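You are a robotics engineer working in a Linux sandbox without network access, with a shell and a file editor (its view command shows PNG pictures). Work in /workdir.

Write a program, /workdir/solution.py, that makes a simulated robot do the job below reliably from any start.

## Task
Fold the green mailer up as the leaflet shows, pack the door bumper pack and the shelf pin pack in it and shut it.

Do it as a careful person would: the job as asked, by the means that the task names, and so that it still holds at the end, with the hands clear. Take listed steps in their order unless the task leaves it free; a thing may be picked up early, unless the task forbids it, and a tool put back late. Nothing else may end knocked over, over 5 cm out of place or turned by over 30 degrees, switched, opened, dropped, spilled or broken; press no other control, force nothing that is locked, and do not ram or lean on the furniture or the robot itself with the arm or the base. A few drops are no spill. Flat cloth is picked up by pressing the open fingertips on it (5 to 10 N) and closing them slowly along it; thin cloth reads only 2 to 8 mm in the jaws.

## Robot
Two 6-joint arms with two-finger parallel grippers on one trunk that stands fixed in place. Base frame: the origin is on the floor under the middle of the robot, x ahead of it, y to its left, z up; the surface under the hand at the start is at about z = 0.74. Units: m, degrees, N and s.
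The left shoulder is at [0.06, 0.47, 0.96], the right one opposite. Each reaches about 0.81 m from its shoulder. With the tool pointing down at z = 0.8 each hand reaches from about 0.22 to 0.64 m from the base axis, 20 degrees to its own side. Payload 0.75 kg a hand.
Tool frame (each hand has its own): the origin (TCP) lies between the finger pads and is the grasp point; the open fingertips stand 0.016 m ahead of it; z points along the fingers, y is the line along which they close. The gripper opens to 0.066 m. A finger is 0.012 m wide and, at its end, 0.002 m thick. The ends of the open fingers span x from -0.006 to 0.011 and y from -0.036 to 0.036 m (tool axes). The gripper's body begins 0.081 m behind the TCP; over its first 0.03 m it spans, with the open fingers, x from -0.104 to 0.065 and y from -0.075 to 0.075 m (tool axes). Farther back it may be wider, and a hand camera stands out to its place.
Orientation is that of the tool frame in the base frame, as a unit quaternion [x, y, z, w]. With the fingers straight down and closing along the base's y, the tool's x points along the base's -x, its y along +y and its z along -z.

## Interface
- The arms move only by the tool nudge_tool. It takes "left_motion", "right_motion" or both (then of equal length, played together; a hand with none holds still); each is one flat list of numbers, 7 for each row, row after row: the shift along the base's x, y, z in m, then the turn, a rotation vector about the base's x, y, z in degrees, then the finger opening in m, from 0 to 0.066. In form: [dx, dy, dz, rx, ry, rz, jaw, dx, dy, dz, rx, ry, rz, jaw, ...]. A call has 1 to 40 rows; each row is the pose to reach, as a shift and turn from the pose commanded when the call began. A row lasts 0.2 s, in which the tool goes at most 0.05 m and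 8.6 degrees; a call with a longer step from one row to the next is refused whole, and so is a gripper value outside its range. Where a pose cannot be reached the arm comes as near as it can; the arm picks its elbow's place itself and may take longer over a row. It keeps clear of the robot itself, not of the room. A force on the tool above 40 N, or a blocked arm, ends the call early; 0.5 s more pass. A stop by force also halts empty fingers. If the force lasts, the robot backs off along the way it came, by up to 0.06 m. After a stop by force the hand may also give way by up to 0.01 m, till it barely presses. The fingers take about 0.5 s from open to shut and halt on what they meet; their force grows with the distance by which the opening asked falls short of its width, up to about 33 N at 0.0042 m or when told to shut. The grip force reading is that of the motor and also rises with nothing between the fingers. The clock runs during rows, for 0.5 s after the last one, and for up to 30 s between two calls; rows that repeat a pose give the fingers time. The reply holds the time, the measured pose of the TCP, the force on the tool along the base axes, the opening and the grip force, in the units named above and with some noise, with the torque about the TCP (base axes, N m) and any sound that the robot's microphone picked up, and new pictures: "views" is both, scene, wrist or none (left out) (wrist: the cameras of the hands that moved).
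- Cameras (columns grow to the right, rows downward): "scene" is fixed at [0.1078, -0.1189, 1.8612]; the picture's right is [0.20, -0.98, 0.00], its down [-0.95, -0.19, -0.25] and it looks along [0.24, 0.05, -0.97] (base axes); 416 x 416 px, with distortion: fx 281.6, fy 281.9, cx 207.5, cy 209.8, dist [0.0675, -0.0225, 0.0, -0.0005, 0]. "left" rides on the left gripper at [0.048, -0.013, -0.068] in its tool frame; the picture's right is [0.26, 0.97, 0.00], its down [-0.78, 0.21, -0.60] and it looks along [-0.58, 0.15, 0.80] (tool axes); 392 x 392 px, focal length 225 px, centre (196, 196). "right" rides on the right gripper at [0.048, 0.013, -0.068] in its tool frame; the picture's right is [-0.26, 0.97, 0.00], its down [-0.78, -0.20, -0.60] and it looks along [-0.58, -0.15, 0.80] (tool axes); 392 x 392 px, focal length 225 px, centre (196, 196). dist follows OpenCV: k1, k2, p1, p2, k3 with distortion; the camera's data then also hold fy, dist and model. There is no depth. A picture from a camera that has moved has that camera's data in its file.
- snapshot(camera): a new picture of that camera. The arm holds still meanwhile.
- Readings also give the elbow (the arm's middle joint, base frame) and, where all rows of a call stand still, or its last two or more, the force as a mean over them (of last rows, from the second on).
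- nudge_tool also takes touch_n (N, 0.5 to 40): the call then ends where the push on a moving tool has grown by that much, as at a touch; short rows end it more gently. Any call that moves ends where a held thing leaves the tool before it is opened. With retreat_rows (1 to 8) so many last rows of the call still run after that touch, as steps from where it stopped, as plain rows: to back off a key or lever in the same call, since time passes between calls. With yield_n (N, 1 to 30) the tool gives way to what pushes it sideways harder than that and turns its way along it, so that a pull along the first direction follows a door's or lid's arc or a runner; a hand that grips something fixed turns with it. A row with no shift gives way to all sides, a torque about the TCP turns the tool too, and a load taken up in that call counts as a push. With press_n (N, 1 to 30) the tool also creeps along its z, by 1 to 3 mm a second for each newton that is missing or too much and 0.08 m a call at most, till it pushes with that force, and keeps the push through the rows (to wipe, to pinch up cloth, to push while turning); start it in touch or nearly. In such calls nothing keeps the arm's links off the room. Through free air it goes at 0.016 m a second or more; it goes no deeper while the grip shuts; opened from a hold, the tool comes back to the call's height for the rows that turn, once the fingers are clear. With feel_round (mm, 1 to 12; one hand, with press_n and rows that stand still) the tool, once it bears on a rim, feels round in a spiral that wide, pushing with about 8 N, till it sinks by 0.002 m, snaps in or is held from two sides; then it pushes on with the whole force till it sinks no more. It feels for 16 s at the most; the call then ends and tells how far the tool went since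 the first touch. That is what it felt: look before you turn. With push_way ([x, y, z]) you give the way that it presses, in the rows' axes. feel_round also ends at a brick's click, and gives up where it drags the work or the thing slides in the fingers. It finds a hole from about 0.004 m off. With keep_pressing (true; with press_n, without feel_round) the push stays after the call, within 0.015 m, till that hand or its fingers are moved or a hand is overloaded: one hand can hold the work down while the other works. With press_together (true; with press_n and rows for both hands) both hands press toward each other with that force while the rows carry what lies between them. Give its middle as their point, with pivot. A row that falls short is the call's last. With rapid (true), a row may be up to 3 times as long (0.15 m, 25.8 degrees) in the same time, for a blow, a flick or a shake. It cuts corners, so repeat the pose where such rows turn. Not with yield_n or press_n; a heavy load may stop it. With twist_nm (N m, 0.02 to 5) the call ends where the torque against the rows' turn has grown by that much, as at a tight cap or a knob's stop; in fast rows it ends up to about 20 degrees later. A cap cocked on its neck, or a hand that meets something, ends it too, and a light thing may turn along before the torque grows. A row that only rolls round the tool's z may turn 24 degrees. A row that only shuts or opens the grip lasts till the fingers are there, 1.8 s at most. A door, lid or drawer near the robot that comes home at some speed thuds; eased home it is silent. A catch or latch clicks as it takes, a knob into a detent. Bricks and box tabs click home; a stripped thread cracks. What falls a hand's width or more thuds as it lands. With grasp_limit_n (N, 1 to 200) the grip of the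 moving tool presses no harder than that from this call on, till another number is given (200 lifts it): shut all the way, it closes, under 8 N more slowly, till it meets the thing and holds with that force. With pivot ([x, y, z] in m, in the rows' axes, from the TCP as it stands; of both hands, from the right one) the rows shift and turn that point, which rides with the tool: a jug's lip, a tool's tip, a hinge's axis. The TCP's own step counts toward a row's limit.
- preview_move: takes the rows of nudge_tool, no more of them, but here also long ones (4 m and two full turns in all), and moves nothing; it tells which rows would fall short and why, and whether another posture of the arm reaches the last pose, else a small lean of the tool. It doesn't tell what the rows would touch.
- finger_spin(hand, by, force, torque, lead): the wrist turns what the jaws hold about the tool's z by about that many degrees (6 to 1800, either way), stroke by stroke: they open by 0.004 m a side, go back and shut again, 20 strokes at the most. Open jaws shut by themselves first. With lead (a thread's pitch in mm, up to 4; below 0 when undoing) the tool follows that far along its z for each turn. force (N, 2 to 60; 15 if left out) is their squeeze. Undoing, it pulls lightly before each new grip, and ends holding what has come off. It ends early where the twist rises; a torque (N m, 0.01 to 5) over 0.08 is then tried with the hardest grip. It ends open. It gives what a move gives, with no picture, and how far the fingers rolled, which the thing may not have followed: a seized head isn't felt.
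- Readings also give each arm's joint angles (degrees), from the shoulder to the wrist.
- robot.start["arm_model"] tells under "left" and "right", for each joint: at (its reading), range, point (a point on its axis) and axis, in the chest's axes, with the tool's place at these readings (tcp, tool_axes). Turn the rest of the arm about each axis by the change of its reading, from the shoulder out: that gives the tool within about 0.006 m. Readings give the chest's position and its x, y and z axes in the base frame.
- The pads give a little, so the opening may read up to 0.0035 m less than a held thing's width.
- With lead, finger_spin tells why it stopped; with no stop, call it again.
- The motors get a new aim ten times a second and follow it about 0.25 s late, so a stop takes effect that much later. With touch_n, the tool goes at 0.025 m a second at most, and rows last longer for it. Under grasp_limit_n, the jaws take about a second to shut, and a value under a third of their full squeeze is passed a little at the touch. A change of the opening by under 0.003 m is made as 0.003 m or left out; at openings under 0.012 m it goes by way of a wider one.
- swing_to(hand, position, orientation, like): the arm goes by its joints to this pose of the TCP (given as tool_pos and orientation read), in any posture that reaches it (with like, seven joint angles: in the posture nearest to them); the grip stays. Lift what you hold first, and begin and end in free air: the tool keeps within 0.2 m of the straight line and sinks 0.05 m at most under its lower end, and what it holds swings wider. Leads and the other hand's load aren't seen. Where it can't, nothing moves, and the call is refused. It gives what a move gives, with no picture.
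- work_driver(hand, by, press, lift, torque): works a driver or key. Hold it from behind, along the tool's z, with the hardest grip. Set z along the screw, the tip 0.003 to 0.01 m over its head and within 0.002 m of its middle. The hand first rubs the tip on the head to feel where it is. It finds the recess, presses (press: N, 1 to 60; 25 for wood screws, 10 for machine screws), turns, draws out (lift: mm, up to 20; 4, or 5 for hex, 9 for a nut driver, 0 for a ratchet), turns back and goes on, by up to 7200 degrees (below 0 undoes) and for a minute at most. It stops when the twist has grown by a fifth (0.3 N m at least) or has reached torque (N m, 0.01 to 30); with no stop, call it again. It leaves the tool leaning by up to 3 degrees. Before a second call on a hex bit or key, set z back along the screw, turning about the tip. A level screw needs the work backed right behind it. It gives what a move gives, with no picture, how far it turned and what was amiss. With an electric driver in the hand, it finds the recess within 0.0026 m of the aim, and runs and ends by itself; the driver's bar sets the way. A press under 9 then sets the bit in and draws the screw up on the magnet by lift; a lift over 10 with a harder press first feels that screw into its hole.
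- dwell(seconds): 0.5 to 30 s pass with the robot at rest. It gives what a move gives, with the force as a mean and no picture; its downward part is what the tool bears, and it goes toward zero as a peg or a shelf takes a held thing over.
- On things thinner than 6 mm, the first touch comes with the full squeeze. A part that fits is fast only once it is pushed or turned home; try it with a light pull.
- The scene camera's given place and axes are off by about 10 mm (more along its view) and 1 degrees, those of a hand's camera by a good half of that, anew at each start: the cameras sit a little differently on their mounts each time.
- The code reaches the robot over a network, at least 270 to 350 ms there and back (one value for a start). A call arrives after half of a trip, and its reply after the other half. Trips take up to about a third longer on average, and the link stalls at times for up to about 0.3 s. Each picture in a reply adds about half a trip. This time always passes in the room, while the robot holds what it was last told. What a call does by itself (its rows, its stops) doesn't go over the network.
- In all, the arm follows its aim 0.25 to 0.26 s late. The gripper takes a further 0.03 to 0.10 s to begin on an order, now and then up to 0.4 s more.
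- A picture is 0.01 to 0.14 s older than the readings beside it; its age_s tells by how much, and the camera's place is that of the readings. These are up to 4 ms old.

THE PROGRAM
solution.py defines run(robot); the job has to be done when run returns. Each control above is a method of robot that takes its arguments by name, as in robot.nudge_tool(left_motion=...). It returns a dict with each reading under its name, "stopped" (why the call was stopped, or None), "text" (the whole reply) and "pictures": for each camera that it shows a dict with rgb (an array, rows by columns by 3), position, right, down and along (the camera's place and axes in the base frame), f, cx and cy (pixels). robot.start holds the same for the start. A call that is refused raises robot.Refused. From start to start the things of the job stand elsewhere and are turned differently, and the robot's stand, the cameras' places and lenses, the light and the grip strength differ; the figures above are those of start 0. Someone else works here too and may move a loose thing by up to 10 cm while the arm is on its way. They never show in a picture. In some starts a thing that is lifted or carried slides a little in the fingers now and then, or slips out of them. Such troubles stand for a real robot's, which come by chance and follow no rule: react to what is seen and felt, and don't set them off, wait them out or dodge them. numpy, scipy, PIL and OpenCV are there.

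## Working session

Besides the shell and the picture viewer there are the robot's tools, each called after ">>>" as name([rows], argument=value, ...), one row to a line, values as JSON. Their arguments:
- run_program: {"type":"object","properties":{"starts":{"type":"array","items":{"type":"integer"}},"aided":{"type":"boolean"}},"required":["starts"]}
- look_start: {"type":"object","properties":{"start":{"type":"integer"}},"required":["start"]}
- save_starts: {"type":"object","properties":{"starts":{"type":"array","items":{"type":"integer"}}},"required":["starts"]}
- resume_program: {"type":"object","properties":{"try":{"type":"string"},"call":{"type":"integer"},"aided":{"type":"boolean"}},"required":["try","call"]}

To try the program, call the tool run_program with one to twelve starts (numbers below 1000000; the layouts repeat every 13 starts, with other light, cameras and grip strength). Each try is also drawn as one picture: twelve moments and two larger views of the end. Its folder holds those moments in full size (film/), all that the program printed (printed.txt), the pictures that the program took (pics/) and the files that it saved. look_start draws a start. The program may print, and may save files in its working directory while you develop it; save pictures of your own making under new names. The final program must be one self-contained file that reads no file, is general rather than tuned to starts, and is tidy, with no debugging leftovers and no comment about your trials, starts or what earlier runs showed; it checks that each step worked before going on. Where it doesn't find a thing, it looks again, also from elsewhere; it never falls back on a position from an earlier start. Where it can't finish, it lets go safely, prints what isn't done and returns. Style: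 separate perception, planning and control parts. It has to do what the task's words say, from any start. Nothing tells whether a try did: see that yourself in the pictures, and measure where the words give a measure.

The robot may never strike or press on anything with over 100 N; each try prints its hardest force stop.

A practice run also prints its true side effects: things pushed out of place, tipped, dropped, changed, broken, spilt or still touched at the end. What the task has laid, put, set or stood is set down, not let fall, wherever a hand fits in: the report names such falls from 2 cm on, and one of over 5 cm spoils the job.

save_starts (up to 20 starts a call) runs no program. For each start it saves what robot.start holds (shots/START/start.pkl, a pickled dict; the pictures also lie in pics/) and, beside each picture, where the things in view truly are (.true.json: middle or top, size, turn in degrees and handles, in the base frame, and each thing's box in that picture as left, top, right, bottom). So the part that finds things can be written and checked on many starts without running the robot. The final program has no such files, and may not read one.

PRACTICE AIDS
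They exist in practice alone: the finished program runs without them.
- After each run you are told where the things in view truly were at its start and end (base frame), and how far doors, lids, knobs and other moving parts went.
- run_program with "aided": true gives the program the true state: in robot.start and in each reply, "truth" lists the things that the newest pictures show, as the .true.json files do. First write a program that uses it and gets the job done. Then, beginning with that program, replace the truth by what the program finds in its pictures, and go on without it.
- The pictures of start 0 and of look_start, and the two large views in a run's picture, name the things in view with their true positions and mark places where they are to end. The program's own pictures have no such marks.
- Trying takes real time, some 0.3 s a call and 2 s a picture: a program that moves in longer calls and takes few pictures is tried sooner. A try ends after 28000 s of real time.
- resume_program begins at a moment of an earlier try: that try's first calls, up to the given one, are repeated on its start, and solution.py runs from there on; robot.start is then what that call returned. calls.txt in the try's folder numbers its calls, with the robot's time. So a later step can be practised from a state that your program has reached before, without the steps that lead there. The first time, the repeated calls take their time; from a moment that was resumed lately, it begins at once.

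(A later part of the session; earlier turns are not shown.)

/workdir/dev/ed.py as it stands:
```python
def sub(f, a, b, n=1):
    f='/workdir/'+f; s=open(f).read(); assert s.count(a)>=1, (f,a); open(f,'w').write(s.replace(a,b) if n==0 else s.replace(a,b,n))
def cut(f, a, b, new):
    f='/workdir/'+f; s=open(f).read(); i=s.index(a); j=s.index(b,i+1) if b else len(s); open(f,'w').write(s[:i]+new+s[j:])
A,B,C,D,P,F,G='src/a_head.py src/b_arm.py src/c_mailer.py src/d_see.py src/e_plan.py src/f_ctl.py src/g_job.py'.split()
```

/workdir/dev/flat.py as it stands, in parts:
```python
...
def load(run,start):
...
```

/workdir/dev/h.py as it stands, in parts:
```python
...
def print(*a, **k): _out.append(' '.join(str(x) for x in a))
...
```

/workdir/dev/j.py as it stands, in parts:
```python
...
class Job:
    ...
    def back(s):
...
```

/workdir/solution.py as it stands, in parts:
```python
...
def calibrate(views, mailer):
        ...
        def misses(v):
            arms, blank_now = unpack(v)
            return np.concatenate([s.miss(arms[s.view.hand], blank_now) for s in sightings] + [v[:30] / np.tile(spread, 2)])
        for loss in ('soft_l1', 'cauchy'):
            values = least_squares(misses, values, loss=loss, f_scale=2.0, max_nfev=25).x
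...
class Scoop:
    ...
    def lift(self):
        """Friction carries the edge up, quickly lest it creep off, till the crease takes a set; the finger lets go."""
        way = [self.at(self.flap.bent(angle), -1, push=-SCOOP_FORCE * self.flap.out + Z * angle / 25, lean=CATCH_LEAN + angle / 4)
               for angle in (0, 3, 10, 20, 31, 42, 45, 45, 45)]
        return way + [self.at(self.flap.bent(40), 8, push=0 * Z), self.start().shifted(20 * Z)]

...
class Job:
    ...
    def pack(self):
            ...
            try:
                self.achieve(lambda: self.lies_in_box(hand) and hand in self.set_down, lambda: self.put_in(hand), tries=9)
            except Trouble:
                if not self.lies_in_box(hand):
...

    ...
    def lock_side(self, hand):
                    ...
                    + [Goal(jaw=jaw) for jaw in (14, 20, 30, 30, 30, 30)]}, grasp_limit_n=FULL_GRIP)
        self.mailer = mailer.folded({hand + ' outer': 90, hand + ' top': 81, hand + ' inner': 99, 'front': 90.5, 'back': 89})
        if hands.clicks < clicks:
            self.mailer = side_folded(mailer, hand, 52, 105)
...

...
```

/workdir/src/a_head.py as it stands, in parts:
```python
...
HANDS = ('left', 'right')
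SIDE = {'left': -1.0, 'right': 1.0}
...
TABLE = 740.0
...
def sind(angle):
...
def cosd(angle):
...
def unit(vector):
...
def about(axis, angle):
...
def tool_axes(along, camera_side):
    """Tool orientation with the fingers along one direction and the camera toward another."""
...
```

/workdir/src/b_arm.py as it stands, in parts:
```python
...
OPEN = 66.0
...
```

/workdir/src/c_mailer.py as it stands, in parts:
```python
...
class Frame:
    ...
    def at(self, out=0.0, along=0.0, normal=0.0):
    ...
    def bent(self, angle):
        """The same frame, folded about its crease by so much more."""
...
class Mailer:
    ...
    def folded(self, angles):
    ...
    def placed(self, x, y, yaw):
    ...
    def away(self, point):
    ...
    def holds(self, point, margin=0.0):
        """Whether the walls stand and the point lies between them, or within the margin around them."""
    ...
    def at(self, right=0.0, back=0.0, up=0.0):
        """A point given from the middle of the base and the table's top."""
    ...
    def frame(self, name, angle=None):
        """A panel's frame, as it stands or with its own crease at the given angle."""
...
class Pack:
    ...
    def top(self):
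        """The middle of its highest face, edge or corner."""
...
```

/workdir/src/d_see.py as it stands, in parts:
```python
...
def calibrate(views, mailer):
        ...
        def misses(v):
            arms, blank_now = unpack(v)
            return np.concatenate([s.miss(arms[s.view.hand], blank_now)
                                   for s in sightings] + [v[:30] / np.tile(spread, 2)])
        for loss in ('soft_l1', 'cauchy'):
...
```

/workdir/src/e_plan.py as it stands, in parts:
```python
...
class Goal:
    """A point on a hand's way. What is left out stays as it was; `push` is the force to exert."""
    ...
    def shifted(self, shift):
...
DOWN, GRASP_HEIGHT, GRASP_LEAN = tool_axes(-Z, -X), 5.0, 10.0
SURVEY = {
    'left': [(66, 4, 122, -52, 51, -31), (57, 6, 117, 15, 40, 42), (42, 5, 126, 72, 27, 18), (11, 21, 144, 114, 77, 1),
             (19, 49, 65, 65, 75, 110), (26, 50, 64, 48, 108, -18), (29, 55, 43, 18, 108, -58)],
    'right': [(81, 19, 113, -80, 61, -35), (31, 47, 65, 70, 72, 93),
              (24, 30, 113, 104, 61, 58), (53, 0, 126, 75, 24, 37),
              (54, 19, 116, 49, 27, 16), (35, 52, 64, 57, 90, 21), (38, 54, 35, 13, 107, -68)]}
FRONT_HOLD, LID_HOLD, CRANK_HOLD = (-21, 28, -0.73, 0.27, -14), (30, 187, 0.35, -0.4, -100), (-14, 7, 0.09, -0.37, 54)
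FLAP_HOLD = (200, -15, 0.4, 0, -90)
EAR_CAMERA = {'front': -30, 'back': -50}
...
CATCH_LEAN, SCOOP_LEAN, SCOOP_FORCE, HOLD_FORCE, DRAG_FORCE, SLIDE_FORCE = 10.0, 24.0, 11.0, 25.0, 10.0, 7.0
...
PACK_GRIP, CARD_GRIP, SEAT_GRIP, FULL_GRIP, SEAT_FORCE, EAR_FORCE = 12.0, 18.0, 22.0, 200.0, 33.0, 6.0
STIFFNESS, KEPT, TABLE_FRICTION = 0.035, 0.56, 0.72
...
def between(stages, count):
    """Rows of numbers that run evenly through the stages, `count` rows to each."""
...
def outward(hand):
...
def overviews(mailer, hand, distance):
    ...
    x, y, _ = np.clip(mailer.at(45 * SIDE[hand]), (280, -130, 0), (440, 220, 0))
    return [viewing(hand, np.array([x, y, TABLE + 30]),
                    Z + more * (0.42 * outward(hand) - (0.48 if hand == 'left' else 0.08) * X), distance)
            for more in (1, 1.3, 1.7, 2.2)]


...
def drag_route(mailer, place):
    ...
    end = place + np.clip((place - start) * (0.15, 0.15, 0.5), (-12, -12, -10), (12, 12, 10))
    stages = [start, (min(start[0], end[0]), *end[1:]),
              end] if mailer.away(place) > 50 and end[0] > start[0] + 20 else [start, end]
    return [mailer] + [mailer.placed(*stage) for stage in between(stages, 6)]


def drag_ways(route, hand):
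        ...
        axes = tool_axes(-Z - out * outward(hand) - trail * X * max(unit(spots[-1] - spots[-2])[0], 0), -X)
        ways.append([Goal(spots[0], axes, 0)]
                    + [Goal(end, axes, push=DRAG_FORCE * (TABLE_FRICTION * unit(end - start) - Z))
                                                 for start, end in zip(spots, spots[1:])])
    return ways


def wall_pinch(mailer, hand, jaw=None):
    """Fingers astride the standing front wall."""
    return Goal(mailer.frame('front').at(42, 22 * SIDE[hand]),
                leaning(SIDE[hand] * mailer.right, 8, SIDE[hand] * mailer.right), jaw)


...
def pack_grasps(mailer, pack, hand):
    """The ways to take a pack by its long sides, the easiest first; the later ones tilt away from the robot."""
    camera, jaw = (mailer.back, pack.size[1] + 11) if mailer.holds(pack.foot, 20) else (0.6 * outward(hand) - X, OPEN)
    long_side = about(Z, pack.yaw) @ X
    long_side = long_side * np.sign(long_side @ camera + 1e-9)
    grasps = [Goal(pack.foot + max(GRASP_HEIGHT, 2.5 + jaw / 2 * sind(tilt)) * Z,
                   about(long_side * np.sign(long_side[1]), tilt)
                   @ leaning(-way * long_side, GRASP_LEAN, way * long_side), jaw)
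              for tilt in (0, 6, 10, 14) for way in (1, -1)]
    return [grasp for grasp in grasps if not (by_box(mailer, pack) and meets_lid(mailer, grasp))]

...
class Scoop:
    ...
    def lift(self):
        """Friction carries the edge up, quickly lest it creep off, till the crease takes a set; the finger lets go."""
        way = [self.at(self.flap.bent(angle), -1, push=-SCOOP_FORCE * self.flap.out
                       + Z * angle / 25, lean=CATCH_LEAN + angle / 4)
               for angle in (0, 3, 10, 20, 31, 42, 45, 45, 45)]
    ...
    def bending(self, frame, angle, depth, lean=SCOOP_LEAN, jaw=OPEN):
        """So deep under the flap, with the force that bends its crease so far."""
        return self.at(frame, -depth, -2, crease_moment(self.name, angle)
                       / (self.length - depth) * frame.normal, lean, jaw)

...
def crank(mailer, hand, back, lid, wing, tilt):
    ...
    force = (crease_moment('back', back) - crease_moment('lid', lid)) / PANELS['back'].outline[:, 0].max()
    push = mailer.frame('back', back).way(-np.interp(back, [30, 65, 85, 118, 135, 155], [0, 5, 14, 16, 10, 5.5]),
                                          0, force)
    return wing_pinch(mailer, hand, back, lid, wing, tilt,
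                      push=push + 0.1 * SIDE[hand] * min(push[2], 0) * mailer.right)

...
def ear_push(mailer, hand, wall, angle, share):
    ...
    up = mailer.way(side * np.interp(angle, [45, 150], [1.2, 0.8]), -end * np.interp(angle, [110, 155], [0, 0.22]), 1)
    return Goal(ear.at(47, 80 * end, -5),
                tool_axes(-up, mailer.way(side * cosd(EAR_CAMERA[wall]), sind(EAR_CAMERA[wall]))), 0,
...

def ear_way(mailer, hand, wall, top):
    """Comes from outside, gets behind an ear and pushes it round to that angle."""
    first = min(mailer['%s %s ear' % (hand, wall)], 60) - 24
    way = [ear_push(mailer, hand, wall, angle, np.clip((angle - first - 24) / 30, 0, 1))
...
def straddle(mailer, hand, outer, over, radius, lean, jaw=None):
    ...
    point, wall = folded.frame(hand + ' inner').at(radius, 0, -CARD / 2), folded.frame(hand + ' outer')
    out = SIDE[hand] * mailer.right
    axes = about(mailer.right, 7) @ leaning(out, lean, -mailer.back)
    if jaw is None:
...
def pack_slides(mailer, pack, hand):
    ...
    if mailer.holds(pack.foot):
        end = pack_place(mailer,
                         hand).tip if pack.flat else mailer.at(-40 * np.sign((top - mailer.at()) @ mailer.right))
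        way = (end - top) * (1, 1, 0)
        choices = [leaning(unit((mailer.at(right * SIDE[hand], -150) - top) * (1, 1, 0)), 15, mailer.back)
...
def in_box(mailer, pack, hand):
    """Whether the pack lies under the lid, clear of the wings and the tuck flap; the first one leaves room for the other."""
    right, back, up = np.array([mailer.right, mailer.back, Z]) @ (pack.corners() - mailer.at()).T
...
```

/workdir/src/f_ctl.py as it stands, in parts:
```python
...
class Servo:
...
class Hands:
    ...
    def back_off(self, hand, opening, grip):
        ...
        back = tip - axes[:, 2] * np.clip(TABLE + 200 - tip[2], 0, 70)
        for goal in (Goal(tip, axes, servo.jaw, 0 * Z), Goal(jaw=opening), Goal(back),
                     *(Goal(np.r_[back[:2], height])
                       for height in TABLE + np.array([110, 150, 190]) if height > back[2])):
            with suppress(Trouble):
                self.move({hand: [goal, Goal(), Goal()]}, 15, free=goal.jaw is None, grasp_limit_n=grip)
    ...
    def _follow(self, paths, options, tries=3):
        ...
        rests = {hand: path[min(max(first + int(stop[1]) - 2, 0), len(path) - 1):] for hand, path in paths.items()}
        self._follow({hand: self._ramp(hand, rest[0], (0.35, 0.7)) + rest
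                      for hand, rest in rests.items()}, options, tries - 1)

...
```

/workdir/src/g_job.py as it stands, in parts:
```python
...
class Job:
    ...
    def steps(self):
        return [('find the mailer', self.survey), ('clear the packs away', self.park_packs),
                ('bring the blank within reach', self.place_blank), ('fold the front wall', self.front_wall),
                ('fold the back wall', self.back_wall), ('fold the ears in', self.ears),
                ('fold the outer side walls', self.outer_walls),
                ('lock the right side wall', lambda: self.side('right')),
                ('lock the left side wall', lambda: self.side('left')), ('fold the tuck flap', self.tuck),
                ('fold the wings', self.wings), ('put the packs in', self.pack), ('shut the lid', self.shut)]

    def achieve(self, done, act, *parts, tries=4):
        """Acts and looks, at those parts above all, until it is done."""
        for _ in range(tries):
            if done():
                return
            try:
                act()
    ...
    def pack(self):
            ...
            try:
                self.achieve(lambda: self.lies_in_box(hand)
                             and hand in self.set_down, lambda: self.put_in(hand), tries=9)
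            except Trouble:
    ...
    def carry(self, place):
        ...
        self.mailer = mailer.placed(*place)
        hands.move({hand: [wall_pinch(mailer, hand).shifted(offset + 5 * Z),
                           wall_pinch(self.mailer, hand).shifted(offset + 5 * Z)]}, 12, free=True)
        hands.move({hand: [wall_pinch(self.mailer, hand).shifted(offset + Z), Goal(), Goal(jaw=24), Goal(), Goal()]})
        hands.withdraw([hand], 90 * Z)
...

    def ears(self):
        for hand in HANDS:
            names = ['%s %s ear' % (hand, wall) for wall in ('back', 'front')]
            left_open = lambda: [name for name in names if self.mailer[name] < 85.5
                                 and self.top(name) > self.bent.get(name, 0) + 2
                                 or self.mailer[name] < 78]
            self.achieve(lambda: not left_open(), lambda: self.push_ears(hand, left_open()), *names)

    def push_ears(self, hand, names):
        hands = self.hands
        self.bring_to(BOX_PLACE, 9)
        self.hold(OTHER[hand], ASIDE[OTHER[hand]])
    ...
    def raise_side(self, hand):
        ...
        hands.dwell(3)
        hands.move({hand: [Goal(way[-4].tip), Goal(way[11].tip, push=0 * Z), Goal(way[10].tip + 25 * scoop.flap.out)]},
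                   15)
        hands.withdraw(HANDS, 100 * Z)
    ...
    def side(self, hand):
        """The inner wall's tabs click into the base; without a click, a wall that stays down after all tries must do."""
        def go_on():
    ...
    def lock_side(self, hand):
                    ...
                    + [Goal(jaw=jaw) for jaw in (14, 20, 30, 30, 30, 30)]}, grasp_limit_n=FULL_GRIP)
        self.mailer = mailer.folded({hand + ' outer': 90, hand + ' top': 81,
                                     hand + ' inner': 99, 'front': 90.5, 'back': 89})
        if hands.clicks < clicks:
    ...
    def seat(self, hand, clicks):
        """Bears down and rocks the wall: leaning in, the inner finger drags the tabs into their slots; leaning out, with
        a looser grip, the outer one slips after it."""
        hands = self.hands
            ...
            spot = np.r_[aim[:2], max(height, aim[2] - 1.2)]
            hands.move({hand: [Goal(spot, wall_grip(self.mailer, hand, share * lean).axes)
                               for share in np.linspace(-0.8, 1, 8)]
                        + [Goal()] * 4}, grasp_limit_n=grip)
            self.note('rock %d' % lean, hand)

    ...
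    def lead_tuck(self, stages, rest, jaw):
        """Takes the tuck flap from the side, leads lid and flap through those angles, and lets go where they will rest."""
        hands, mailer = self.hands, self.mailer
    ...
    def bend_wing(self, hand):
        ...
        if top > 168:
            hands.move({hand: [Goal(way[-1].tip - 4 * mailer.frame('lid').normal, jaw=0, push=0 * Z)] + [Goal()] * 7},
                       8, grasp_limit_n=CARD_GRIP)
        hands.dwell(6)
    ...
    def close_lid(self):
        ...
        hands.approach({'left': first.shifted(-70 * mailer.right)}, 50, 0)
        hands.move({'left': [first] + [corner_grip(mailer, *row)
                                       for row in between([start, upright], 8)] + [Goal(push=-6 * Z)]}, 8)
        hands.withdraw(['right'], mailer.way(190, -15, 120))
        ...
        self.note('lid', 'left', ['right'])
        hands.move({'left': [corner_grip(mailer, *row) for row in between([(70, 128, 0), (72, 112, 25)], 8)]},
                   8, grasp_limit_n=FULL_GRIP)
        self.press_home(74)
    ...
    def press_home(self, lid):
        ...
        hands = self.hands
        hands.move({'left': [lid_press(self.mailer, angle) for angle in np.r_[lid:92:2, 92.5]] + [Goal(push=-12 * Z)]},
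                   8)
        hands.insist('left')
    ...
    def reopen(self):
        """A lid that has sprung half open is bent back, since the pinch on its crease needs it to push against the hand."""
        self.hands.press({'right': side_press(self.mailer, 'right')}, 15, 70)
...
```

```bash
cd /workdir; cat > /tmp/tidy.py <<'EOF'
exec(open('/workdir/dev/ed.py').read())
sub(D,"""            return np.concatenate([s.miss(arms[s.view.hand], blank_now)
                                   for s in sightings] + [v[:30] / np.tile(spread, 2)])""",
"""            return np.concatenate([s.miss(arms[s.view.hand], blank_now) for s in sightings]
                                  + [v[:30] / np.tile(spread, 2)])""")
cut(P,"    'left': [(66, 4","FRONT_HOLD,","""    'left': [(66, 4, 122, -52, 51, -31), (57, 6, 117, 15, 40, 42), (42, 5, 126, 72, 27, 18), (11, 21, 144, 114, 77, 1),
             (19, 49, 65, 65, 75, 110), (26, 50, 64, 48, 108, -18), (29, 55, 43, 18, 108, -58)],
    'right': [(81, 19, 113, -80, 61, -35), (31, 47, 65, 70, 72, 93), (24, 30, 113, 104, 61, 58),
              (53, 0, 126, 75, 24, 37), (54, 19, 116, 49, 27, 16), (35, 52, 64, 57, 90, 21),
              (38, 54, 35, 13, 107, -68)]}
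""")
sub(P,"""    return [viewing(hand, np.array([x, y, TABLE + 30]),
                    Z + more * (0.42 * outward(hand) - (0.48 if hand == 'left' else 0.08) * X), distance)
            for more in (1, 1.3, 1.7, 2.2)]""","""    aside = 0.42 * outward(hand) - (0.48 if hand == 'left' else 0.08) * X
    return [viewing(hand, np.array([x, y, TABLE + 30]), Z + more * aside, distance) for more in (1, 1.3, 1.7, 2.2)]""")
sub(P,"""    stages = [start, (min(start[0], end[0]), *end[1:]),
              end] if mailer.away(place) > 50 and end[0] > start[0] + 20 else [start, end]
    return [mailer] + [mailer.placed(*stage) for stage in between(stages, 6)]""",
"""    corner = [(start[0], *end[1:])] if mailer.away(place) > 50 and end[0] > start[0] + 20 else []
    return [mailer] + [mailer.placed(*stage) for stage in between([start, *corner, end], 6)]""")
cut(P,"        ways.append([Goal(spots[0]","    return ways","""        ways.append([Goal(spots[0], axes, 0)]
                    + [Goal(end, axes, push=DRAG_FORCE * (TABLE_FRICTION * unit(end - start) - Z))
                       for start, end in zip(spots, spots[1:])])
""")
sub(P,"""    return Goal(mailer.frame('front').at(42, 22 * SIDE[hand]),
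                leaning(SIDE[hand] * mailer.right, 8, SIDE[hand] * mailer.right), jaw)""",
"""    out = SIDE[hand] * mailer.right
    return Goal(mailer.frame('front').at(42, 22 * SIDE[hand]), leaning(out, 8, out), jaw)""")
cut(P,"    camera, jaw = (mailer.back, pack.size[1]","    return [grasp for grasp","""    camera, jaw = (mailer.back, pack.size[1] + 11) if mailer.holds(pack.foot, 20) else (0.6 * outward(hand) - X, OPEN)
    long_side = about(Z, pack.yaw) @ X
    long_side = long_side * np.sign(long_side @ camera + 1e-9)
    hinge = long_side * np.sign(long_side[1])
    grasps = [Goal(pack.foot + max(GRASP_HEIGHT, 2.5 + jaw / 2 * sind(tilt)) * Z,
                   about(hinge, tilt) @ leaning(-way * long_side, GRASP_LEAN, way * long_side), jaw)
              for tilt in (0, 6, 10, 14) for way in (1, -1)]
""")
sub(P,"""        way = [self.at(self.flap.bent(angle), -1, push=-SCOOP_FORCE * self.flap.out
                       + Z * angle / 25, lean=CATCH_LEAN + angle / 4)""",
"""        way = [self.at(self.flap.bent(angle), -1, push=-SCOOP_FORCE * self.flap.out + Z * angle / 25,
                       lean=CATCH_LEAN + angle / 4)""")
sub(P,"""        return self.at(frame, -depth, -2, crease_moment(self.name, angle)
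                       / (self.length - depth) * frame.normal, lean, jaw)""",
"""        force = crease_moment(self.name, angle) / (self.length - depth)
        return self.at(frame, -depth, -2, force * frame.normal, lean, jaw)""")
sub(P,"""    push = mailer.frame('back', back).way(-np.interp(back, [30, 65, 85, 118, 135, 155], [0, 5, 14, 16, 10, 5.5]),
                                          0, force)
    return wing_pinch(mailer, hand, back, lid, wing, tilt,
                      push=push + 0.1 * SIDE[hand] * min(push[2], 0) * mailer.right)""",
"""    toward_base = np.interp(back, [30, 65, 85, 118, 135, 155], [0, 5, 14, 16, 10, 5.5])
    push = mailer.frame('back', back).way(-toward_base, 0, force)
    push = push + 0.1 * SIDE[hand] * min(push[2], 0) * mailer.right
    return wing_pinch(mailer, hand, back, lid, wing, tilt, push=push)""")
cut(P,"    return Goal(ear.at(47, 80 * end, -5),","\n\ndef ear_way","""    camera_side = mailer.way(side * cosd(EAR_CAMERA[wall]), sind(EAR_CAMERA[wall]))
    return Goal(ear.at(47, 80 * end, -5), tool_axes(-up, camera_side), 0,
                share * crease_moment(name, max(angle, 20)) / 47 * ear.normal)
""")
sub(P,"""        end = pack_place(mailer,
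                         hand).tip if pack.flat else mailer.at(-40 * np.sign((top - mailer.at()) @ mailer.right))
        way = (end - top) * (1, 1, 0)""","""        far_end = mailer.at(-40 * np.sign((top - mailer.at()) @ mailer.right))
        way = ((pack_place(mailer, hand).tip if pack.flat else far_end) - top) * (1, 1, 0)""")
sub(P,'''"""Whether the pack lies under the lid, clear of the wings and the tuck flap; the first one leaves room for the other."""''',
'''"""Whether the pack lies under the lid, clear of wings and tuck flap; the first one leaves room for the other."""''')
cut(F,"        for goal in (Goal(tip, axes, servo.jaw, 0 * Z)","            with suppress","""        rise = [Goal(np.r_[back[:2], height]) for height in TABLE + np.array([110, 150, 190]) if height > back[2]]
        for goal in (Goal(tip, axes, servo.jaw, 0 * Z), Goal(jaw=opening), Goal(back), *rise):
""")
sub(F,"""        self._follow({hand: self._ramp(hand, rest[0], (0.35, 0.7)) + rest
                      for hand, rest in rests.items()}, options, tries - 1)""",
"""        paths = {hand: self._ramp(hand, rest[0], (0.35, 0.7)) + rest for hand, rest in rests.items()}
        self._follow(paths, options, tries - 1)""")
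cut(G,"        return [('find the mailer'","\n    def achieve","""        return [('find the mailer', self.survey),
                ('clear the packs away', self.park_packs),
                ('bring the blank within reach', self.place_blank),
                ('fold the front wall', self.front_wall),
                ('fold the back wall', self.back_wall),
                ('fold the ears in', self.ears),
                ('fold the outer side walls', self.outer_walls),
                ('lock the right side wall', lambda: self.side('right')),
                ('lock the left side wall', lambda: self.side('left')),
                ('fold the tuck flap', self.tuck),
                ('fold the wings', self.wings),
                ('put the packs in', self.pack),
                ('shut the lid', self.shut)]
""")
sub(G,"""                self.achieve(lambda: self.lies_in_box(hand)
                             and hand in self.set_down, lambda: self.put_in(hand), tries=9)""",
"""                self.achieve(lambda: self.lies_in_box(hand) and hand in self.set_down,
                             lambda: self.put_in(hand), tries=9)""")
sub(G,"""        hands.move({hand: [wall_pinch(mailer, hand).shifted(offset + 5 * Z),
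                           wall_pinch(self.mailer, hand).shifted(offset + 5 * Z)]}, 12, free=True)
        hands.move({hand: [wall_pinch(self.mailer, hand).shifted(offset + Z), Goal(), Goal(jaw=24), Goal(), Goal()]})""",
"""        start, end = wall_pinch(mailer, hand), wall_pinch(self.mailer, hand)
        hands.move({hand: [start.shifted(offset + 5 * Z), end.shifted(offset + 5 * Z)]}, 12, free=True)
        hands.move({hand: [end.shifted(offset + Z), Goal(), Goal(jaw=24), Goal(), Goal()]})""")
cut(G,"    def ears(self):","    def push_ears","""    def ears(self):
        for hand in HANDS:
            names = ['%s %s ear' % (hand, wall) for wall in ('back', 'front')]
            left_open = lambda: [name for name in names if self.ear_open(name)]
            self.achieve(lambda: not left_open(), lambda: self.push_ears(hand, left_open()), *names)

    def ear_open(self, name):
        \"\"\"An ear that is nearly square will do once it has been bent as far as it may be.\"\"\"
        return self.mailer[name] < (85.5 if self.top(name) > self.bent.get(name, 0) + 2 else 78)

""")
sub(G,"""        hands.move({hand: [Goal(way[-4].tip), Goal(way[11].tip, push=0 * Z), Goal(way[10].tip + 25 * scoop.flap.out)]},
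                   15)""","""        hands.move({hand: [Goal(way[-4].tip), Goal(way[11].tip, push=0 * Z),
                           Goal(way[10].tip + 25 * scoop.flap.out)]}, 15)""")
sub(G,'''"""The inner wall's tabs click into the base; without a click, a wall that stays down after all tries must do."""''',
'''"""The inner wall's tabs click into the base; with no click after all tries, a wall that stays down must do."""''')
sub(G,"""        self.mailer = mailer.folded({hand + ' outer': 90, hand + ' top': 81,
                                     hand + ' inner': 99, 'front': 90.5, 'back': 89})""",
"""        self.mailer = mailer.folded({hand + ' outer': 90, hand + ' top': 81, hand + ' inner': 99,
                                     'front': 90.5, 'back': 89})""")
sub(G,'''"""Bears down and rocks the wall: leaning in, the inner finger drags the tabs into their slots; leaning out, with
        a looser grip''','''"""Bears down and rocks the wall: leaning in, the inner finger drags the tabs into their slots; leaning out,
        with a looser grip''')
cut(G,"            hands.move({hand: [Goal(spot, wall_grip","            self.note('rock","""            way = [Goal(spot, wall_grip(self.mailer, hand, share * lean).axes) for share in np.linspace(-0.8, 1, 8)]
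            hands.move({hand: way + [Goal()] * 4}, grasp_limit_n=grip)
""")
sub(G,'''"""Takes the tuck flap from the side, leads lid and flap through those angles, and lets go where they will rest."""''',
'''"""Takes the tuck flap from the side, leads lid and flap through those angles, and lets go where they rest."""''')
sub(G,"""            hands.move({hand: [Goal(way[-1].tip - 4 * mailer.frame('lid').normal, jaw=0, push=0 * Z)] + [Goal()] * 7},
                       8, grasp_limit_n=CARD_GRIP)""","""            flat = Goal(way[-1].tip - 4 * mailer.frame('lid').normal, jaw=0, push=0 * Z)
            hands.move({hand: [flat] + [Goal()] * 7}, 8, grasp_limit_n=CARD_GRIP)""")
sub(G,"""        hands.move({'left': [first] + [corner_grip(mailer, *row)
                                       for row in between([start, upright], 8)] + [Goal(push=-6 * Z)]}, 8)""",
"""        way = [corner_grip(mailer, *row) for row in between([start, upright], 8)]
        hands.move({'left': [first, *way, Goal(push=-6 * Z)]}, 8)""")
sub(G,"""        hands.move({'left': [corner_grip(mailer, *row) for row in between([(70, 128, 0), (72, 112, 25)], 8)]},
                   8, grasp_limit_n=FULL_GRIP)""","""        release = [corner_grip(mailer, *row) for row in between([(70, 128, 0), (72, 112, 25)], 8)]
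        hands.move({'left': release}, 8, grasp_limit_n=FULL_GRIP)""")
sub(G,"""        hands.move({'left': [lid_press(self.mailer, angle) for angle in np.r_[lid:92:2, 92.5]] + [Goal(push=-12 * Z)]},
                   8)""","""        way = [lid_press(self.mailer, angle) for angle in np.r_[lid:92:2, 92.5]]
        hands.move({'left': way + [Goal(push=-12 * Z)]}, 8)""")
sub(G,'''"""A lid that has sprung half open is bent back, since the pinch on its crease needs it to push against the hand."""''',
'''"""A lid that has sprung half open is bent back, as the pinch on its crease needs it to push against the hand."""''')
sub(G,"as the pinch on its crease needs it to push against the hand","as the pinch on its crease needs it to resist the hand")
EOF
python3 /tmp/tidy.py; python3 dev/wrap.py; cat dev/dry.py; cat dev/build.py
```

```text
# dry run: a robot with play that checks the rows and the clearances; eyes return what is expected
import sys,pickle,numpy as np
from scipy.spatial import cKDTree
from scipy.spatial.transform import Rotation as Rot
g={}; exec(compile(open('/workdir/solution.py').read(),'solution.py','exec'),g)
c={}; exec(open('/workdir/dev/chk.py').read(),c); H=('left','right'); N=int(sys.argv[1]) if len(sys.argv)>1 else 4
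QUIET='q=1' in sys.argv; SK={}; LF=[(617,-207,570,-610),(521,-170,603,-570),(600,-70,555,-475),(529,-269,624,-681),(618,-60,555,-310),(608,-115,570,-535),(545,-150,525,-570),(430,-298,562,-673),(575,-345,620,-750),(645,-330,570,-730),(662,-90,668,-500),(640,-230,590,-630),(491,-233,557,-620)]
def skin(h,jaw):
    k=(h,round(jaw/4)*4)
    if k not in SK:
        out,names=[],[]
        for n,b in c['hand_parts'](h,k[1]).items():
            m=7 if n in('rail','body','d405','fing+','fing-') else 3; t=np.linspace(0,1,m); e=sum((x.ravel()%1==0)*1 for x in np.meshgrid(t,t,t)); P=c['_samp'](b,m)[e>=2]; out.append(P); names+=[n.strip('+-')]*len(P)
        SK[k]=np.vstack(out),np.array(names)
    return SK[k]
class Fake:
    class Refused(Exception): pass
    dry=True
    def __init__(s,n):
        s.start=pickle.load(open(f'/workdir/shots/{n}/start.pkl','rb')); s.r=dict(s.start); s.n=0
    def attach(s,j):
        s.goal={}; pl=j.hands._play
        def play(rows,o): s.rows=rows; return pl(rows,o)
        j.hands._play=play
        s.j=j; s.q={h:j.hands[h].q for h in H}; s.p={}; s.R={}; s.jaw={h:j.hands[h].jaw for h in H}
        for h in H: s.p[h],s.R[h]=j.hands[h].command; s.put(h)
        s.off={h:j.hands[h].model[12:].copy() for h in H}
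    def put(s,h):
        q=s.q[h]; p,R=g['forward'](h,q); s.r[h+'_tool_pos']=list(p/1e3); s.r[h+'_joint angles']=list(np.insert(np.degrees(q),2,0)); s.r[h+'_opening']=s.jaw[h]/1e3
    def check(s,W):
        P={}; m=s.j.mailer; m=getattr(s.j,'shape',None) or m
        def w(k,d,lim):
            if d<lim: W[k]=min(W.get(k,99),d)
        for h in H:
            tip,R=s.j.hands[h].calibration.tip(s.goal[h]); S,nm=skin(h,s.jaw[h]); A=P[h]=S@R.T+tip; hi=~np.isin(nm,['tip','fing'])
            w(h[0]+'/table',A[hi,2].min()-740,10); w(h[0]+'/PLATE',np.hypot(np.maximum(A[:,0]-160,0),np.maximum(A[:,2]-830,0)).min(),24)
            hh=A[:,2]-740; yy=A[:,1]-.15*hh; z=(yy<-40)&(hh<275)
            if z.any(): w(h[0]+'/HULL',(np.interp(yy,[-673,-298,-233,-170,-150,-60],[530,430,485,521,545,612])+.57*hh-A[:,0])[z].min(),12)
            a,b=np.array(LF[N],float).reshape(2,2); e=(b-a)/np.linalg.norm(b-a); nn=np.array([-e[1],e[0]]); t=(A[:,:2]-a)@e; d=((A[:,:2]-a)@nn-.58*hh)*.865
            w(h[0]+'/LEAFLET',np.sqrt(np.maximum(-t,0)**2+np.maximum(t-410,0)**2+np.minimum(d,0)**2+np.maximum(hh-265,0)**2).min(),25)
            w(h[0]+'/elbow',np.degrees(s.q[h][2]),30); w(h[0]+'/elbow5',np.degrees(s.q[h][4]),19); w(h[0]+'/elbowHI',np.degrees(g['JOINT_HIGH']-s.q[h]).min(),7); w(h[0]+'/roll',180-np.degrees(np.abs(s.q[h][[3,5]]).max()),20)
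            if getattr(s,'held',0)==h:
                L,Wd,Ht=g['Pack'].SIZES[g['PACK_OF'][h]]; K=np.array([(x,y,z) for x in np.linspace(-L/2,L/2,7) for y in (-Wd/2,0,Wd/2) for z in (-5,13)]); xa=g['unit'](R[:,0]*(1,1,0)); K=tip+K[:,:1]*xa+K[:,1:2]*R[:,1]+K[:,2:]*g['Z']
                for n in g['PANELS']:
                    if n!='base': w('PACK/'+g['AB'](n),c['pdist'](m,n,K).min(),12)
            if m is not None and A[:,2].min()<1010 and not QUIET:
                for n in g['PANELS']:
                    if n=='base' or m.corners(n)[:,2].max()<748: continue
                    d=c['pdist'](m,n,A); i=np.where(hi,d-6,d).argmin(); w('%s.%s/%s'%(h[0],nm[i],g['AB'](n)),d[i],10 if hi[i] else 3)
        w('HANDS',cKDTree(P['left']).query(P['right'],distance_upper_bound=60)[0].min(),30)
    def nudge_tool(s,**kw):
        s.r=dict(s.r); s.n+=1; D=np.radians([.17,.72,.43,.25,.2,.2]); M={h:np.array(kw[h+'_motion']).reshape(-1,7) for h in H if h+'_motion' in kw}; W={}; end={}
        for h,m in M.items():
            mm=np.r_[np.zeros((1,7)),m]; dd=np.linalg.norm(np.diff(mm[:,:3],axis=0),axis=1).max(); assert dd<=.05,dd; assert 0<=m[:,6].min() and m[:,6].max()<=.066,m[:,6]
            rr=Rot.from_rotvec(mm[:,3:6],degrees=True); a=np.degrees((rr[1:]*rr[:-1].inv()).magnitude()).max(); assert a<=8.6,a
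        for i in range(len(m)):
            for h,m in M.items():
                p=s.p[h]+1e3*m[i,:3]; R=Rot.from_rotvec(m[i,3:6],degrees=True).as_matrix()@s.R[h]; end[h]=p,R
                q=g['inverse'](h,p+s.off[h][:3],R@g['turn'](s.off[h][3:]),s.q[h]); q=q+g['weight_sag'](h,q); sv=s.j.hands[h]
                s.q[h]=np.clip(s.q[h],q-D,q+D); s.jaw[h]=1e3*m[i,6]
                if s.rows[h][i][4].any(): s.q[h]=s.rows[h][i][1]
            for h in H: s.goal[h]=s.rows[h][i][1] if h in M else s.j.hands[h].aim
            if i%2==0 or i==len(m)-1: s.check(W)
        for h in M:
            s.p[h],s.R[h]=end[h]; s.put(h)
            if s.jaw[h]==0: s.r[h+'_opening']=.0083 if any(f.name in ('squeeze','seat') for f in __import__('traceback').extract_stack()) else .0018
            if s.jaw[h]==0 and kw.get('grasp_limit_n',200)==12: s.held=h
            if s.jaw[h]>0 and getattr(s,'held',0)==h: s.held=None
            if getattr(s,'held',0)==h: s.r[h+'_opening']=(44 if h=='left' else 49)/1e3
        if QUIET: W={k:v for k,v in W.items() if '.' not in k}
        if W and set(W)!=getattr(s,'W',0):
            s.W=set(W)
            import traceback; fr=[f for f in traceback.extract_stack() if f.filename=='solution.py' and (hasattr(g['Job'],f.name) or f.name=='_exp')]
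            g['print']('  ',s.n,'>'.join(f.name for f in fr if f.name!='achieve'),fr[-1].line[:50] if fr[-1].line and not QUIET else '','::',' '.join('%s %.0f'%kv for kv in W.items()))
        s.r['time']+=.2*len(m)+.9; s.r['text']=''; s.r['stopped']=None; s.r['heard']='click, click' if any(f.name=='seat' for f in __import__('traceback').extract_stack()) and 'grasp_limit_n' not in kw else ''
        return s.r
    def snapshot(s,camera): return s.start
    def dwell(s,seconds): s.r['time']+=seconds; return s.r
f=Fake(N); T={t['name']:t for t in __import__('json').load(open(f'/workdir/shots/{N}/pics/000_scene.true.json'))} if 0 else None
class V:
    def __init__(s,p,h=None,q=None): s.hand=h; s.clear=1
g['View']=V; g['beside_fingers']=lambda v:1
o=dict(a.split('=') for a in sys.argv[2:] if '=' in a); OFF=np.array(eval(o.get('off','0,0,0')),float)
g['find_blank']=lambda *a:g['Mailer'](*c['TP'][N])
g['calibrate']=lambda v,m:({h:g['Calibration'](h) for h in H},m,np.zeros(14))
import json
T={t['name']:t for k in ('scene','left','right') for t in (lambda d:d if isinstance(d,list) else d.get('things',[]))(json.load(open(f'/workdir/shots/{N}/pics/000_{k}.true.json')))}
PK={n:g['Pack'](n,1e3*T[n]['centre'][0],1e3*T[n]['centre'][1],T[n]['yaw']) for n in g['PACK_OF'].values()}
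g['find_pack']=g['find_fallen']=lambda name,*a,**k:PK[name]
pd=g['Job'].put_down
def put_down(s,hand,goal,play):
    pd(s,hand,goal,play); n=g['PACK_OF'][hand]; x=goal.axes[:,0]; PK[n]=g['Pack'](n,*goal.tip[:2],np.degrees(np.arctan2(x[1],x[0])))
g['Job'].put_down=put_down
def fake_track(views,cals,m,choices=(),drift=15):
    if len(views)==1: return m.folded({n:20 for ch in choices for n in ch[0]}),.1
    for P in (g['WALL_PLACE'],g['LID_PLACE'],g['BOX_PLACE'],g['PACKING_PLACE']):
        if m.off(P)<1e-6: m=m.placed(*(P+OFF))
    return m,.1
g['track']=fake_track
g['run'](f); print('\n'.join(l[-420:] if 'File' in l else l[:int(o.get('w',210))] for l in g['_out'] if not (QUIET and l.startswith('==')))); print('dry',f.n,'calls',round(f.r['time']),'s')
# build.py FIRST LAST [run folder with checkpoint] [true] [x=extra.py]
import sys,glob,pickle,zlib,base64
a=sys.argv[1:]; first,last=int(a[0]),int(a[1]); run=next((x for x in a[2:] if x[0].isdigit()),None); ck=None
if run:
    run=glob.glob('/workdir/runs/%s*'%run)[0]; CK=pickle.load(open(run+'/ck.pkl','rb')); raw=pickle.dumps({**pickle.loads(CK[next((x for x in a[2:] if x[0]=='c' and x[1:].isdigit()),first)]),'U':CK['fingers']}); ck=base64.b64encode(zlib.compress(raw)).decode(); print('resume',run.split('/')[-1],'call',pickle.loads(raw)['n'])
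src=''.join(open(f).read() for f in sorted(glob.glob('/workdir/src/[a-g]_*.py')))
ex=''.join(open(x[2:]).read() for x in a if x.startswith('x='))
open('/workdir/solution.py','w').write(src+'\nFIRST, LAST, TRUE_EYES, CHECKPOINT = %r\n'%((first,last,'true' in a,ck),)+open('/workdir/dev/h.py').read()+ex)
```

```bash
cd /workdir; sed "s/^    def nudge_tool(s,\*\*kw):/    def nudge_tool(s,**kw):\n        LOG.append(kw)/; 1a LOG=[]" dev/dry.py > /tmp/dry2.py; echo "pickle.dump(LOG,open(o['out'],'wb'))" >> /tmp/dry2.py
cp -r src /tmp/src_tidy; 
for n in 7 2; do
python3 dev/build.py 0 12; python3 /tmp/dry2.py $n q=1 out=/tmp/new$n.pkl | tail -12
rm -r src; cp -r /tmp/src_ctx18 src; python3 dev/build.py 0 12; python3 /tmp/dry2.py $n q=1 out=/tmp/old$n.pkl | tail -1
rm -r src; cp -r /tmp/src_tidy src
python3 - <<EOF
import pickle,numpy as np
a,b=(pickle.load(open('/tmp/%s$n.pkl'%k,'rb')) for k in ('old','new'))
print(len(a),len(b),max(np.abs(np.array(x[k])-np.array(y[k])).max() for x,y in zip(a,b) for k in x))
EOF
done
```

```text
   5 survey>views_from  :: r/LEAFLET 19
   41 place_blank>bring_to>drag  :: r/elbowHI 5
   125 ears>push_ears  :: r/LEAFLET 19
   126 ears>push_ears  :: r/HULL 10 r/LEAFLET 16 r/elbow5 18
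   281 pack>put_in>pick_up  :: r/LEAFLET 22
dry 308 calls 1230 s
dry 308 calls 1230 s
308 308 0.0
   13 park_packs>pick_up>seek_pack>views_from  :: r/HULL -17
   27 place_blank>bring_to>drag  :: r/elbowHI 6
   114 ears>push_ears  :: r/HULL 10 r/elbow5 18
dry 297 calls 1198 s
dry 297 calls 1198 s
297 297 0.0
```

```bash
cd /workdir; python3 dev/final.py; cp solution.py dev/final_v3.py; grep -n "note\|truth" solution.py
```

```text
1987 lines; unused: [] | longest 120 | over 125: 0
```

>>> run_program(starts=[129,130,131,132,133,134,135,136,137,138,139,140])

```text
start 129: the program ran to its end; ended at 1412 s after 441 calls; force stops 0; side effects: none; picture: runs/080_start129/film.png
truly, at the start (base frame, m): green mailer middle [0.407, -0.004, 0.741], turned -32.0 degrees; door bumper pack middle [0.409, -0.289, 0.749], turned 160.0 degrees; green mailer inside top [0.409, 0.0, 0.743], turned -32.0 degrees; shelf pin pack middle [0.523, 0.384, 0.749], turned -52.0 degrees; green mailer left back ear middle [0.348, 0.144, 0.741], turned to 0.0 degrees (shut 90.0, open 0.0); green mailer left outer wall middle [0.293, 0.067, 0.741], turned to 0.0 degrees (shut 90.0, open 0.0); green mailer left wall top middle [0.263, 0.086, 0.741], turned to 0.0 degrees (shut 90.0, open 0.0); green mailer left inner wall middle [0.234, 0.104, 0.741], turned to 0.0 degrees (shut 90.0, open 0.0); green mailer left lid wing middle [0.41, 0.219, 0.741], turned to 0.0 degrees (shut 90.0, open 0.0); green mailer back wall middle [0.458, 0.078, 0.741], turned to -0.0 degrees (shut 90.0, open 0.0); green mailer front wall middle [0.357, -0.085, 0.741], turned to 0.0 degrees (shut 90.0, open 0.0); green mailer left front ear middle [0.248, -0.016, 0.741], turned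 to -0.0 degrees (shut 90.0, open 0.0); green mailer lid middle [0.507, 0.157, 0.741], turned to 0.0 degrees (shut 90.0, open 0.0); green mailer right front ear middle [0.467, -0.152, 0.741], turned to -0.0 degrees (shut 90.0, open 0.0); green mailer tuck flap middle [0.555, 0.234, 0.741], turned to -0.0 degrees (shut 90.0, open 0.0); green mailer right back ear middle [0.566, 0.008, 0.741], turned to 0.0 degrees (shut 90.0, open 0.0)
truly, at the end (base frame, m): green mailer right wall top middle [0.351, -0.106, 0.805], turned to 84.2 degrees (shut 90.0, open 0.0); green mailer left wall top middle [0.331, 0.094, 0.805], turned to 82.6 degrees (shut 90.0, open 0.0); green mailer right lid wing middle [0.35, -0.096, 0.779], turned to 92.4 degrees (shut 90.0, open 0.0); green mailer left lid wing middle [0.332, 0.086, 0.779], turned to 90.2 degrees (shut 90.0, open 0.0); green mailer right outer wall middle [0.352, -0.109, 0.773], turned to 89.6 degrees (shut 90.0, open 0.0); green mailer left outer wall middle [0.331, 0.097, 0.773], turned to 89.6 degrees (shut 90.0, open 0.0); green mailer right inner wall middle [0.351, -0.102, 0.774], turned to 95.2 degrees (shut 90.0, open 0.0); green mailer left inner wall middle [0.331, 0.09, 0.774], turned to 96.7 degrees (shut 90.0, open 0.0); green mailer lid middle [0.342, -0.006, 0.802], turned to 91.2 degrees (shut 90.0, open 0.0); green mailer front wall middle [0.277, -0.012, 0.773], turned to 89.4 degrees (shut 90.0, open 0.0); green mailer tuck flap middle [0.28, -0.012, 0.772], turned to 88.4 degrees (shut 90.0, open 0.0); green mailer back wall middle [0.404, 0.001, 0.773], turned to 91.0 degrees (shut 90.0, open 0.0); mailer leaflet middle [0.642, -0.414, 0.873], turned -82.0 degrees
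truly, parts that move: green mailer left back ear turns from 90 (shut) to 0 (open) degrees: 0 at the start, -40.6 to 148.9 on the way, 89.6 at the end; green mailer left outer wall turns from 90 (shut) to 0 (open) degrees: 0 at the start, 0 to 91 on the way, 89.6 at the end; green mailer left wall top turns from 90 (shut) to 0 (open) degrees: 0 at the start, 0 to 98.1 on the way, 82.6 at the end; green mailer left inner wall turns from 90 (shut) to 0 (open) degrees: 0 at the start, 0 to 114.7 on the way, 96.7 at the end; green mailer left lid wing turns from 90 (shut) to 0 (open) degrees: 0 at the start, -12.1 to 154.4 on the way, 90.2 at the end; green mailer back wall turns from 90 (shut) to 0 (open) degrees: -0 at the start, -0 to 107.2 on the way, 91 at the end; green mailer front wall turns from 90 (shut) to 0 (open) degrees: 0 at the start, 0 to 150.3 on the way, 89.4 at the end; green mailer left front ear turns from 90 (shut) to 0 (open) degrees: -0 at the start, -42.2 to 151.6 on the way, 89.6 at the end
The mailer is folded, packed and shut.

start 130: the program ran to its end; ended at 1434 s after 448 calls; force stops 0; side effects: none; picture: runs/080_start130/film.png
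truly, at the start (base frame, m): green mailer middle [0.355, 0.027, 0.741], turned -66.0 degrees; door bumper pack middle [0.399, -0.295, 0.749], turned 178.0 degrees; green mailer inside top [0.359, 0.029, 0.743], turned -66.0 degrees; shelf pin pack middle [0.365, 0.353, 0.749], turned 111.0 degrees; green mailer left outer wall middle [0.3, 0.15, 0.741], turned to 0.0 degrees (shut 90.0, open 0.0); green mailer left wall top middle [0.285, 0.182, 0.741], turned to 0.0 degrees (shut 90.0, open 0.0); green mailer left back ear middle [0.388, 0.184, 0.741], turned to 0.0 degrees (shut 90.0, open 0.0); green mailer left inner wall middle [0.271, 0.213, 0.741], turned to 0.0 degrees (shut 90.0, open 0.0); green mailer right front ear middle [0.323, -0.129, 0.741], turned to -0.0 degrees (shut 90.0, open 0.0); green mailer left front ear middle [0.216, 0.106, 0.741], turned to -0.0 degrees (shut 90.0, open 0.0); green mailer right outer wall middle [0.411, -0.095, 0.741], turned to 0.0 degrees (shut 90.0, open 0.0); green mailer right wall top middle [0.425, -0.127, 0.741], turned to 0.0 degrees (shut 90.0, open 0.0); green mailer back wall middle [0.442, 0.067, 0.741], turned to -0.0 degrees (shut 90.0, open 0.0); green mailer right inner wall middle [0.44, -0.158, 0.741], turned to 0.0 degrees (shut 90.0, open 0.0); green mailer front wall middle [0.269, -0.012, 0.741], turned to 0.0 degrees (shut 90.0, open 0.0); green mailer left lid wing middle [0.481, 0.211, 0.741], turned to 0.0 degrees (shut 90.0, open 0.0)
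truly, at the end (base frame, m): green mailer left wall top middle [0.339, 0.096, 0.805], turned to 82.5 degrees (shut 90.0, open 0.0); green mailer right wall top middle [0.357, -0.104, 0.805], turned to 82.4 degrees (shut 90.0, open 0.0); green mailer left lid wing middle [0.34, 0.087, 0.779], turned to 90.5 degrees (shut 90.0, open 0.0); green mailer right lid wing middle [0.356, -0.095, 0.779], turned to 91.1 degrees (shut 90.0, open 0.0); green mailer left outer wall middle [0.339, 0.099, 0.773], turned to 89.6 degrees (shut 90.0, open 0.0); green mailer left inner wall middle [0.34, 0.092, 0.774], turned to 96.8 degrees (shut 90.0, open 0.0); green mailer right outer wall middle [0.357, -0.107, 0.773], turned to 89.6 degrees (shut 90.0, open 0.0); green mailer right inner wall middle [0.357, -0.1, 0.774], turned to 96.9 degrees (shut 90.0, open 0.0); green mailer lid middle [0.349, -0.004, 0.802], turned to 91.1 degrees (shut 90.0, open 0.0); green mailer front wall middle [0.284, -0.01, 0.773], turned to 89.3 degrees (shut 90.0, open 0.0); green mailer tuck flap middle [0.287, -0.009, 0.772], turned to 88.5 degrees (shut 90.0, open 0.0); green mailer back wall middle [0.411, 0.001, 0.773], turned to 91.0 degrees (shut 90.0, open 0.0); mailer leaflet middle [0.645, -0.445, 0.873], turned -96.0 degrees
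truly, parts that move: green mailer left outer wall turns from 90 (shut) to 0 (open) degrees: 0 at the start, 0 to 90.8 on the way, 89.6 at the end; green mailer left wall top turns from 90 (shut) to 0 (open) degrees: 0 at the start, 0 to 98.5 on the way, 82.5 at the end; green mailer left back ear turns from 90 (shut) to 0 (open) degrees: 0 at the start, -62.2 to 153.1 on the way, 89.6 at the end; green mailer left inner wall turns from 90 (shut) to 0 (open) degrees: 0 at the start, 0 to 117.1 on the way, 96.8 at the end; green mailer right front ear turns from 90 (shut) to 0 (open) degrees: -0 at the start, -48.1 to 152.7 on the way, 89.6 at the end; green mailer left front ear turns from 90 (shut) to 0 (open) degrees: -0 at the start, -48.1 to 148.9 on the way, 89.6 at the end; green mailer right outer wall turns from 90 (shut) to 0 (open) degrees: 0 at the start, -2.9 to 90.4 on the way, 89.6 at the end; green mailer right wall top turns from 90 (shut) to 0 (open) degrees: 0 at the start, -0.4 to 97.9 on the way, 82.4 at the end
The mailer is folded, packed and shut.

start 131: the program ran to its end; ended at 1597 s after 507 calls; force stops 0; side effects: none; picture: runs/080_start131/film.png
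truly, at the start (base frame, m): green mailer middle [0.271, 0.039, 0.741], turned -101.0 degrees; door bumper pack middle [0.37, -0.211, 0.749], turned 131.0 degrees; green mailer inside top [0.275, 0.039, 0.743], turned -101.0 degrees; shelf pin pack middle [0.575, 0.235, 0.749], turned -8.0 degrees; green mailer left back ear middle [0.388, 0.148, 0.741], turned to 0.0 degrees (shut 90.0, open 0.0); green mailer left wall top middle [0.303, 0.206, 0.741], turned to 0.0 degrees (shut 90.0, open 0.0); green mailer left inner wall middle [0.309, 0.24, 0.741], turned to 0.0 degrees (shut 90.0, open 0.0); green mailer left outer wall middle [0.296, 0.172, 0.741], turned to 0.0 degrees (shut 90.0, open 0.0); green mailer left lid wing middle [0.48, 0.117, 0.741], turned to 0.0 degrees (shut 90.0, open 0.0); green mailer back wall middle [0.365, 0.021, 0.741], turned to -0.0 degrees (shut 90.0, open 0.0); green mailer left front ear middle [0.203, 0.183, 0.741], turned to -0.0 degrees (shut 90.0, open 0.0); green mailer right outer wall middle [0.245, -0.093, 0.741], turned to 0.0 degrees (shut 90.0, open 0.0); green mailer lid middle [0.457, 0.003, 0.741], turned to -0.0 degrees (shut 90.0, open 0.0); green mailer right wall top middle [0.239, -0.128, 0.741], turned to 0.0 degrees (shut 90.0, open 0.0); green mailer right back ear middle [0.339, -0.105, 0.741], turned to 0.0 degrees (shut 90.0, open 0.0); green mailer right inner wall middle [0.232, -0.161, 0.741], turned to 0.0 degrees (shut 90.0, open 0.0)
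truly, at the end (base frame, m): green mailer left wall top middle [0.343, 0.088, 0.805], turned to 81.9 degrees (shut 90.0, open 0.0); green mailer right wall top middle [0.365, -0.112, 0.805], turned to 81.2 degrees (shut 90.0, open 0.0); green mailer left lid wing middle [0.344, 0.08, 0.779], turned to 89.1 degrees (shut 90.0, open 0.0); green mailer left outer wall middle [0.343, 0.091, 0.773], turned to 89.6 degrees (shut 90.0, open 0.0); green mailer right lid wing middle [0.364, -0.103, 0.779], turned to 92.2 degrees (shut 90.0, open 0.0); green mailer left inner wall middle [0.344, 0.084, 0.774], turned to 97.3 degrees (shut 90.0, open 0.0); green mailer right outer wall middle [0.365, -0.115, 0.773], turned to 89.6 degrees (shut 90.0, open 0.0); green mailer right inner wall middle [0.364, -0.108, 0.775], turned to 98.0 degrees (shut 90.0, open 0.0); green mailer lid middle [0.354, -0.012, 0.802], turned to 91.0 degrees (shut 90.0, open 0.0); green mailer front wall middle [0.29, -0.019, 0.773], turned to 89.2 degrees (shut 90.0, open 0.0); green mailer tuck flap middle [0.293, -0.019, 0.772], turned to 88.6 degrees (shut 90.0, open 0.0); green mailer back wall middle [0.417, -0.005, 0.773], turned to 91.1 degrees (shut 90.0, open 0.0); mailer leaflet middle [0.643, -0.347, 0.873], turned -79.0 degrees
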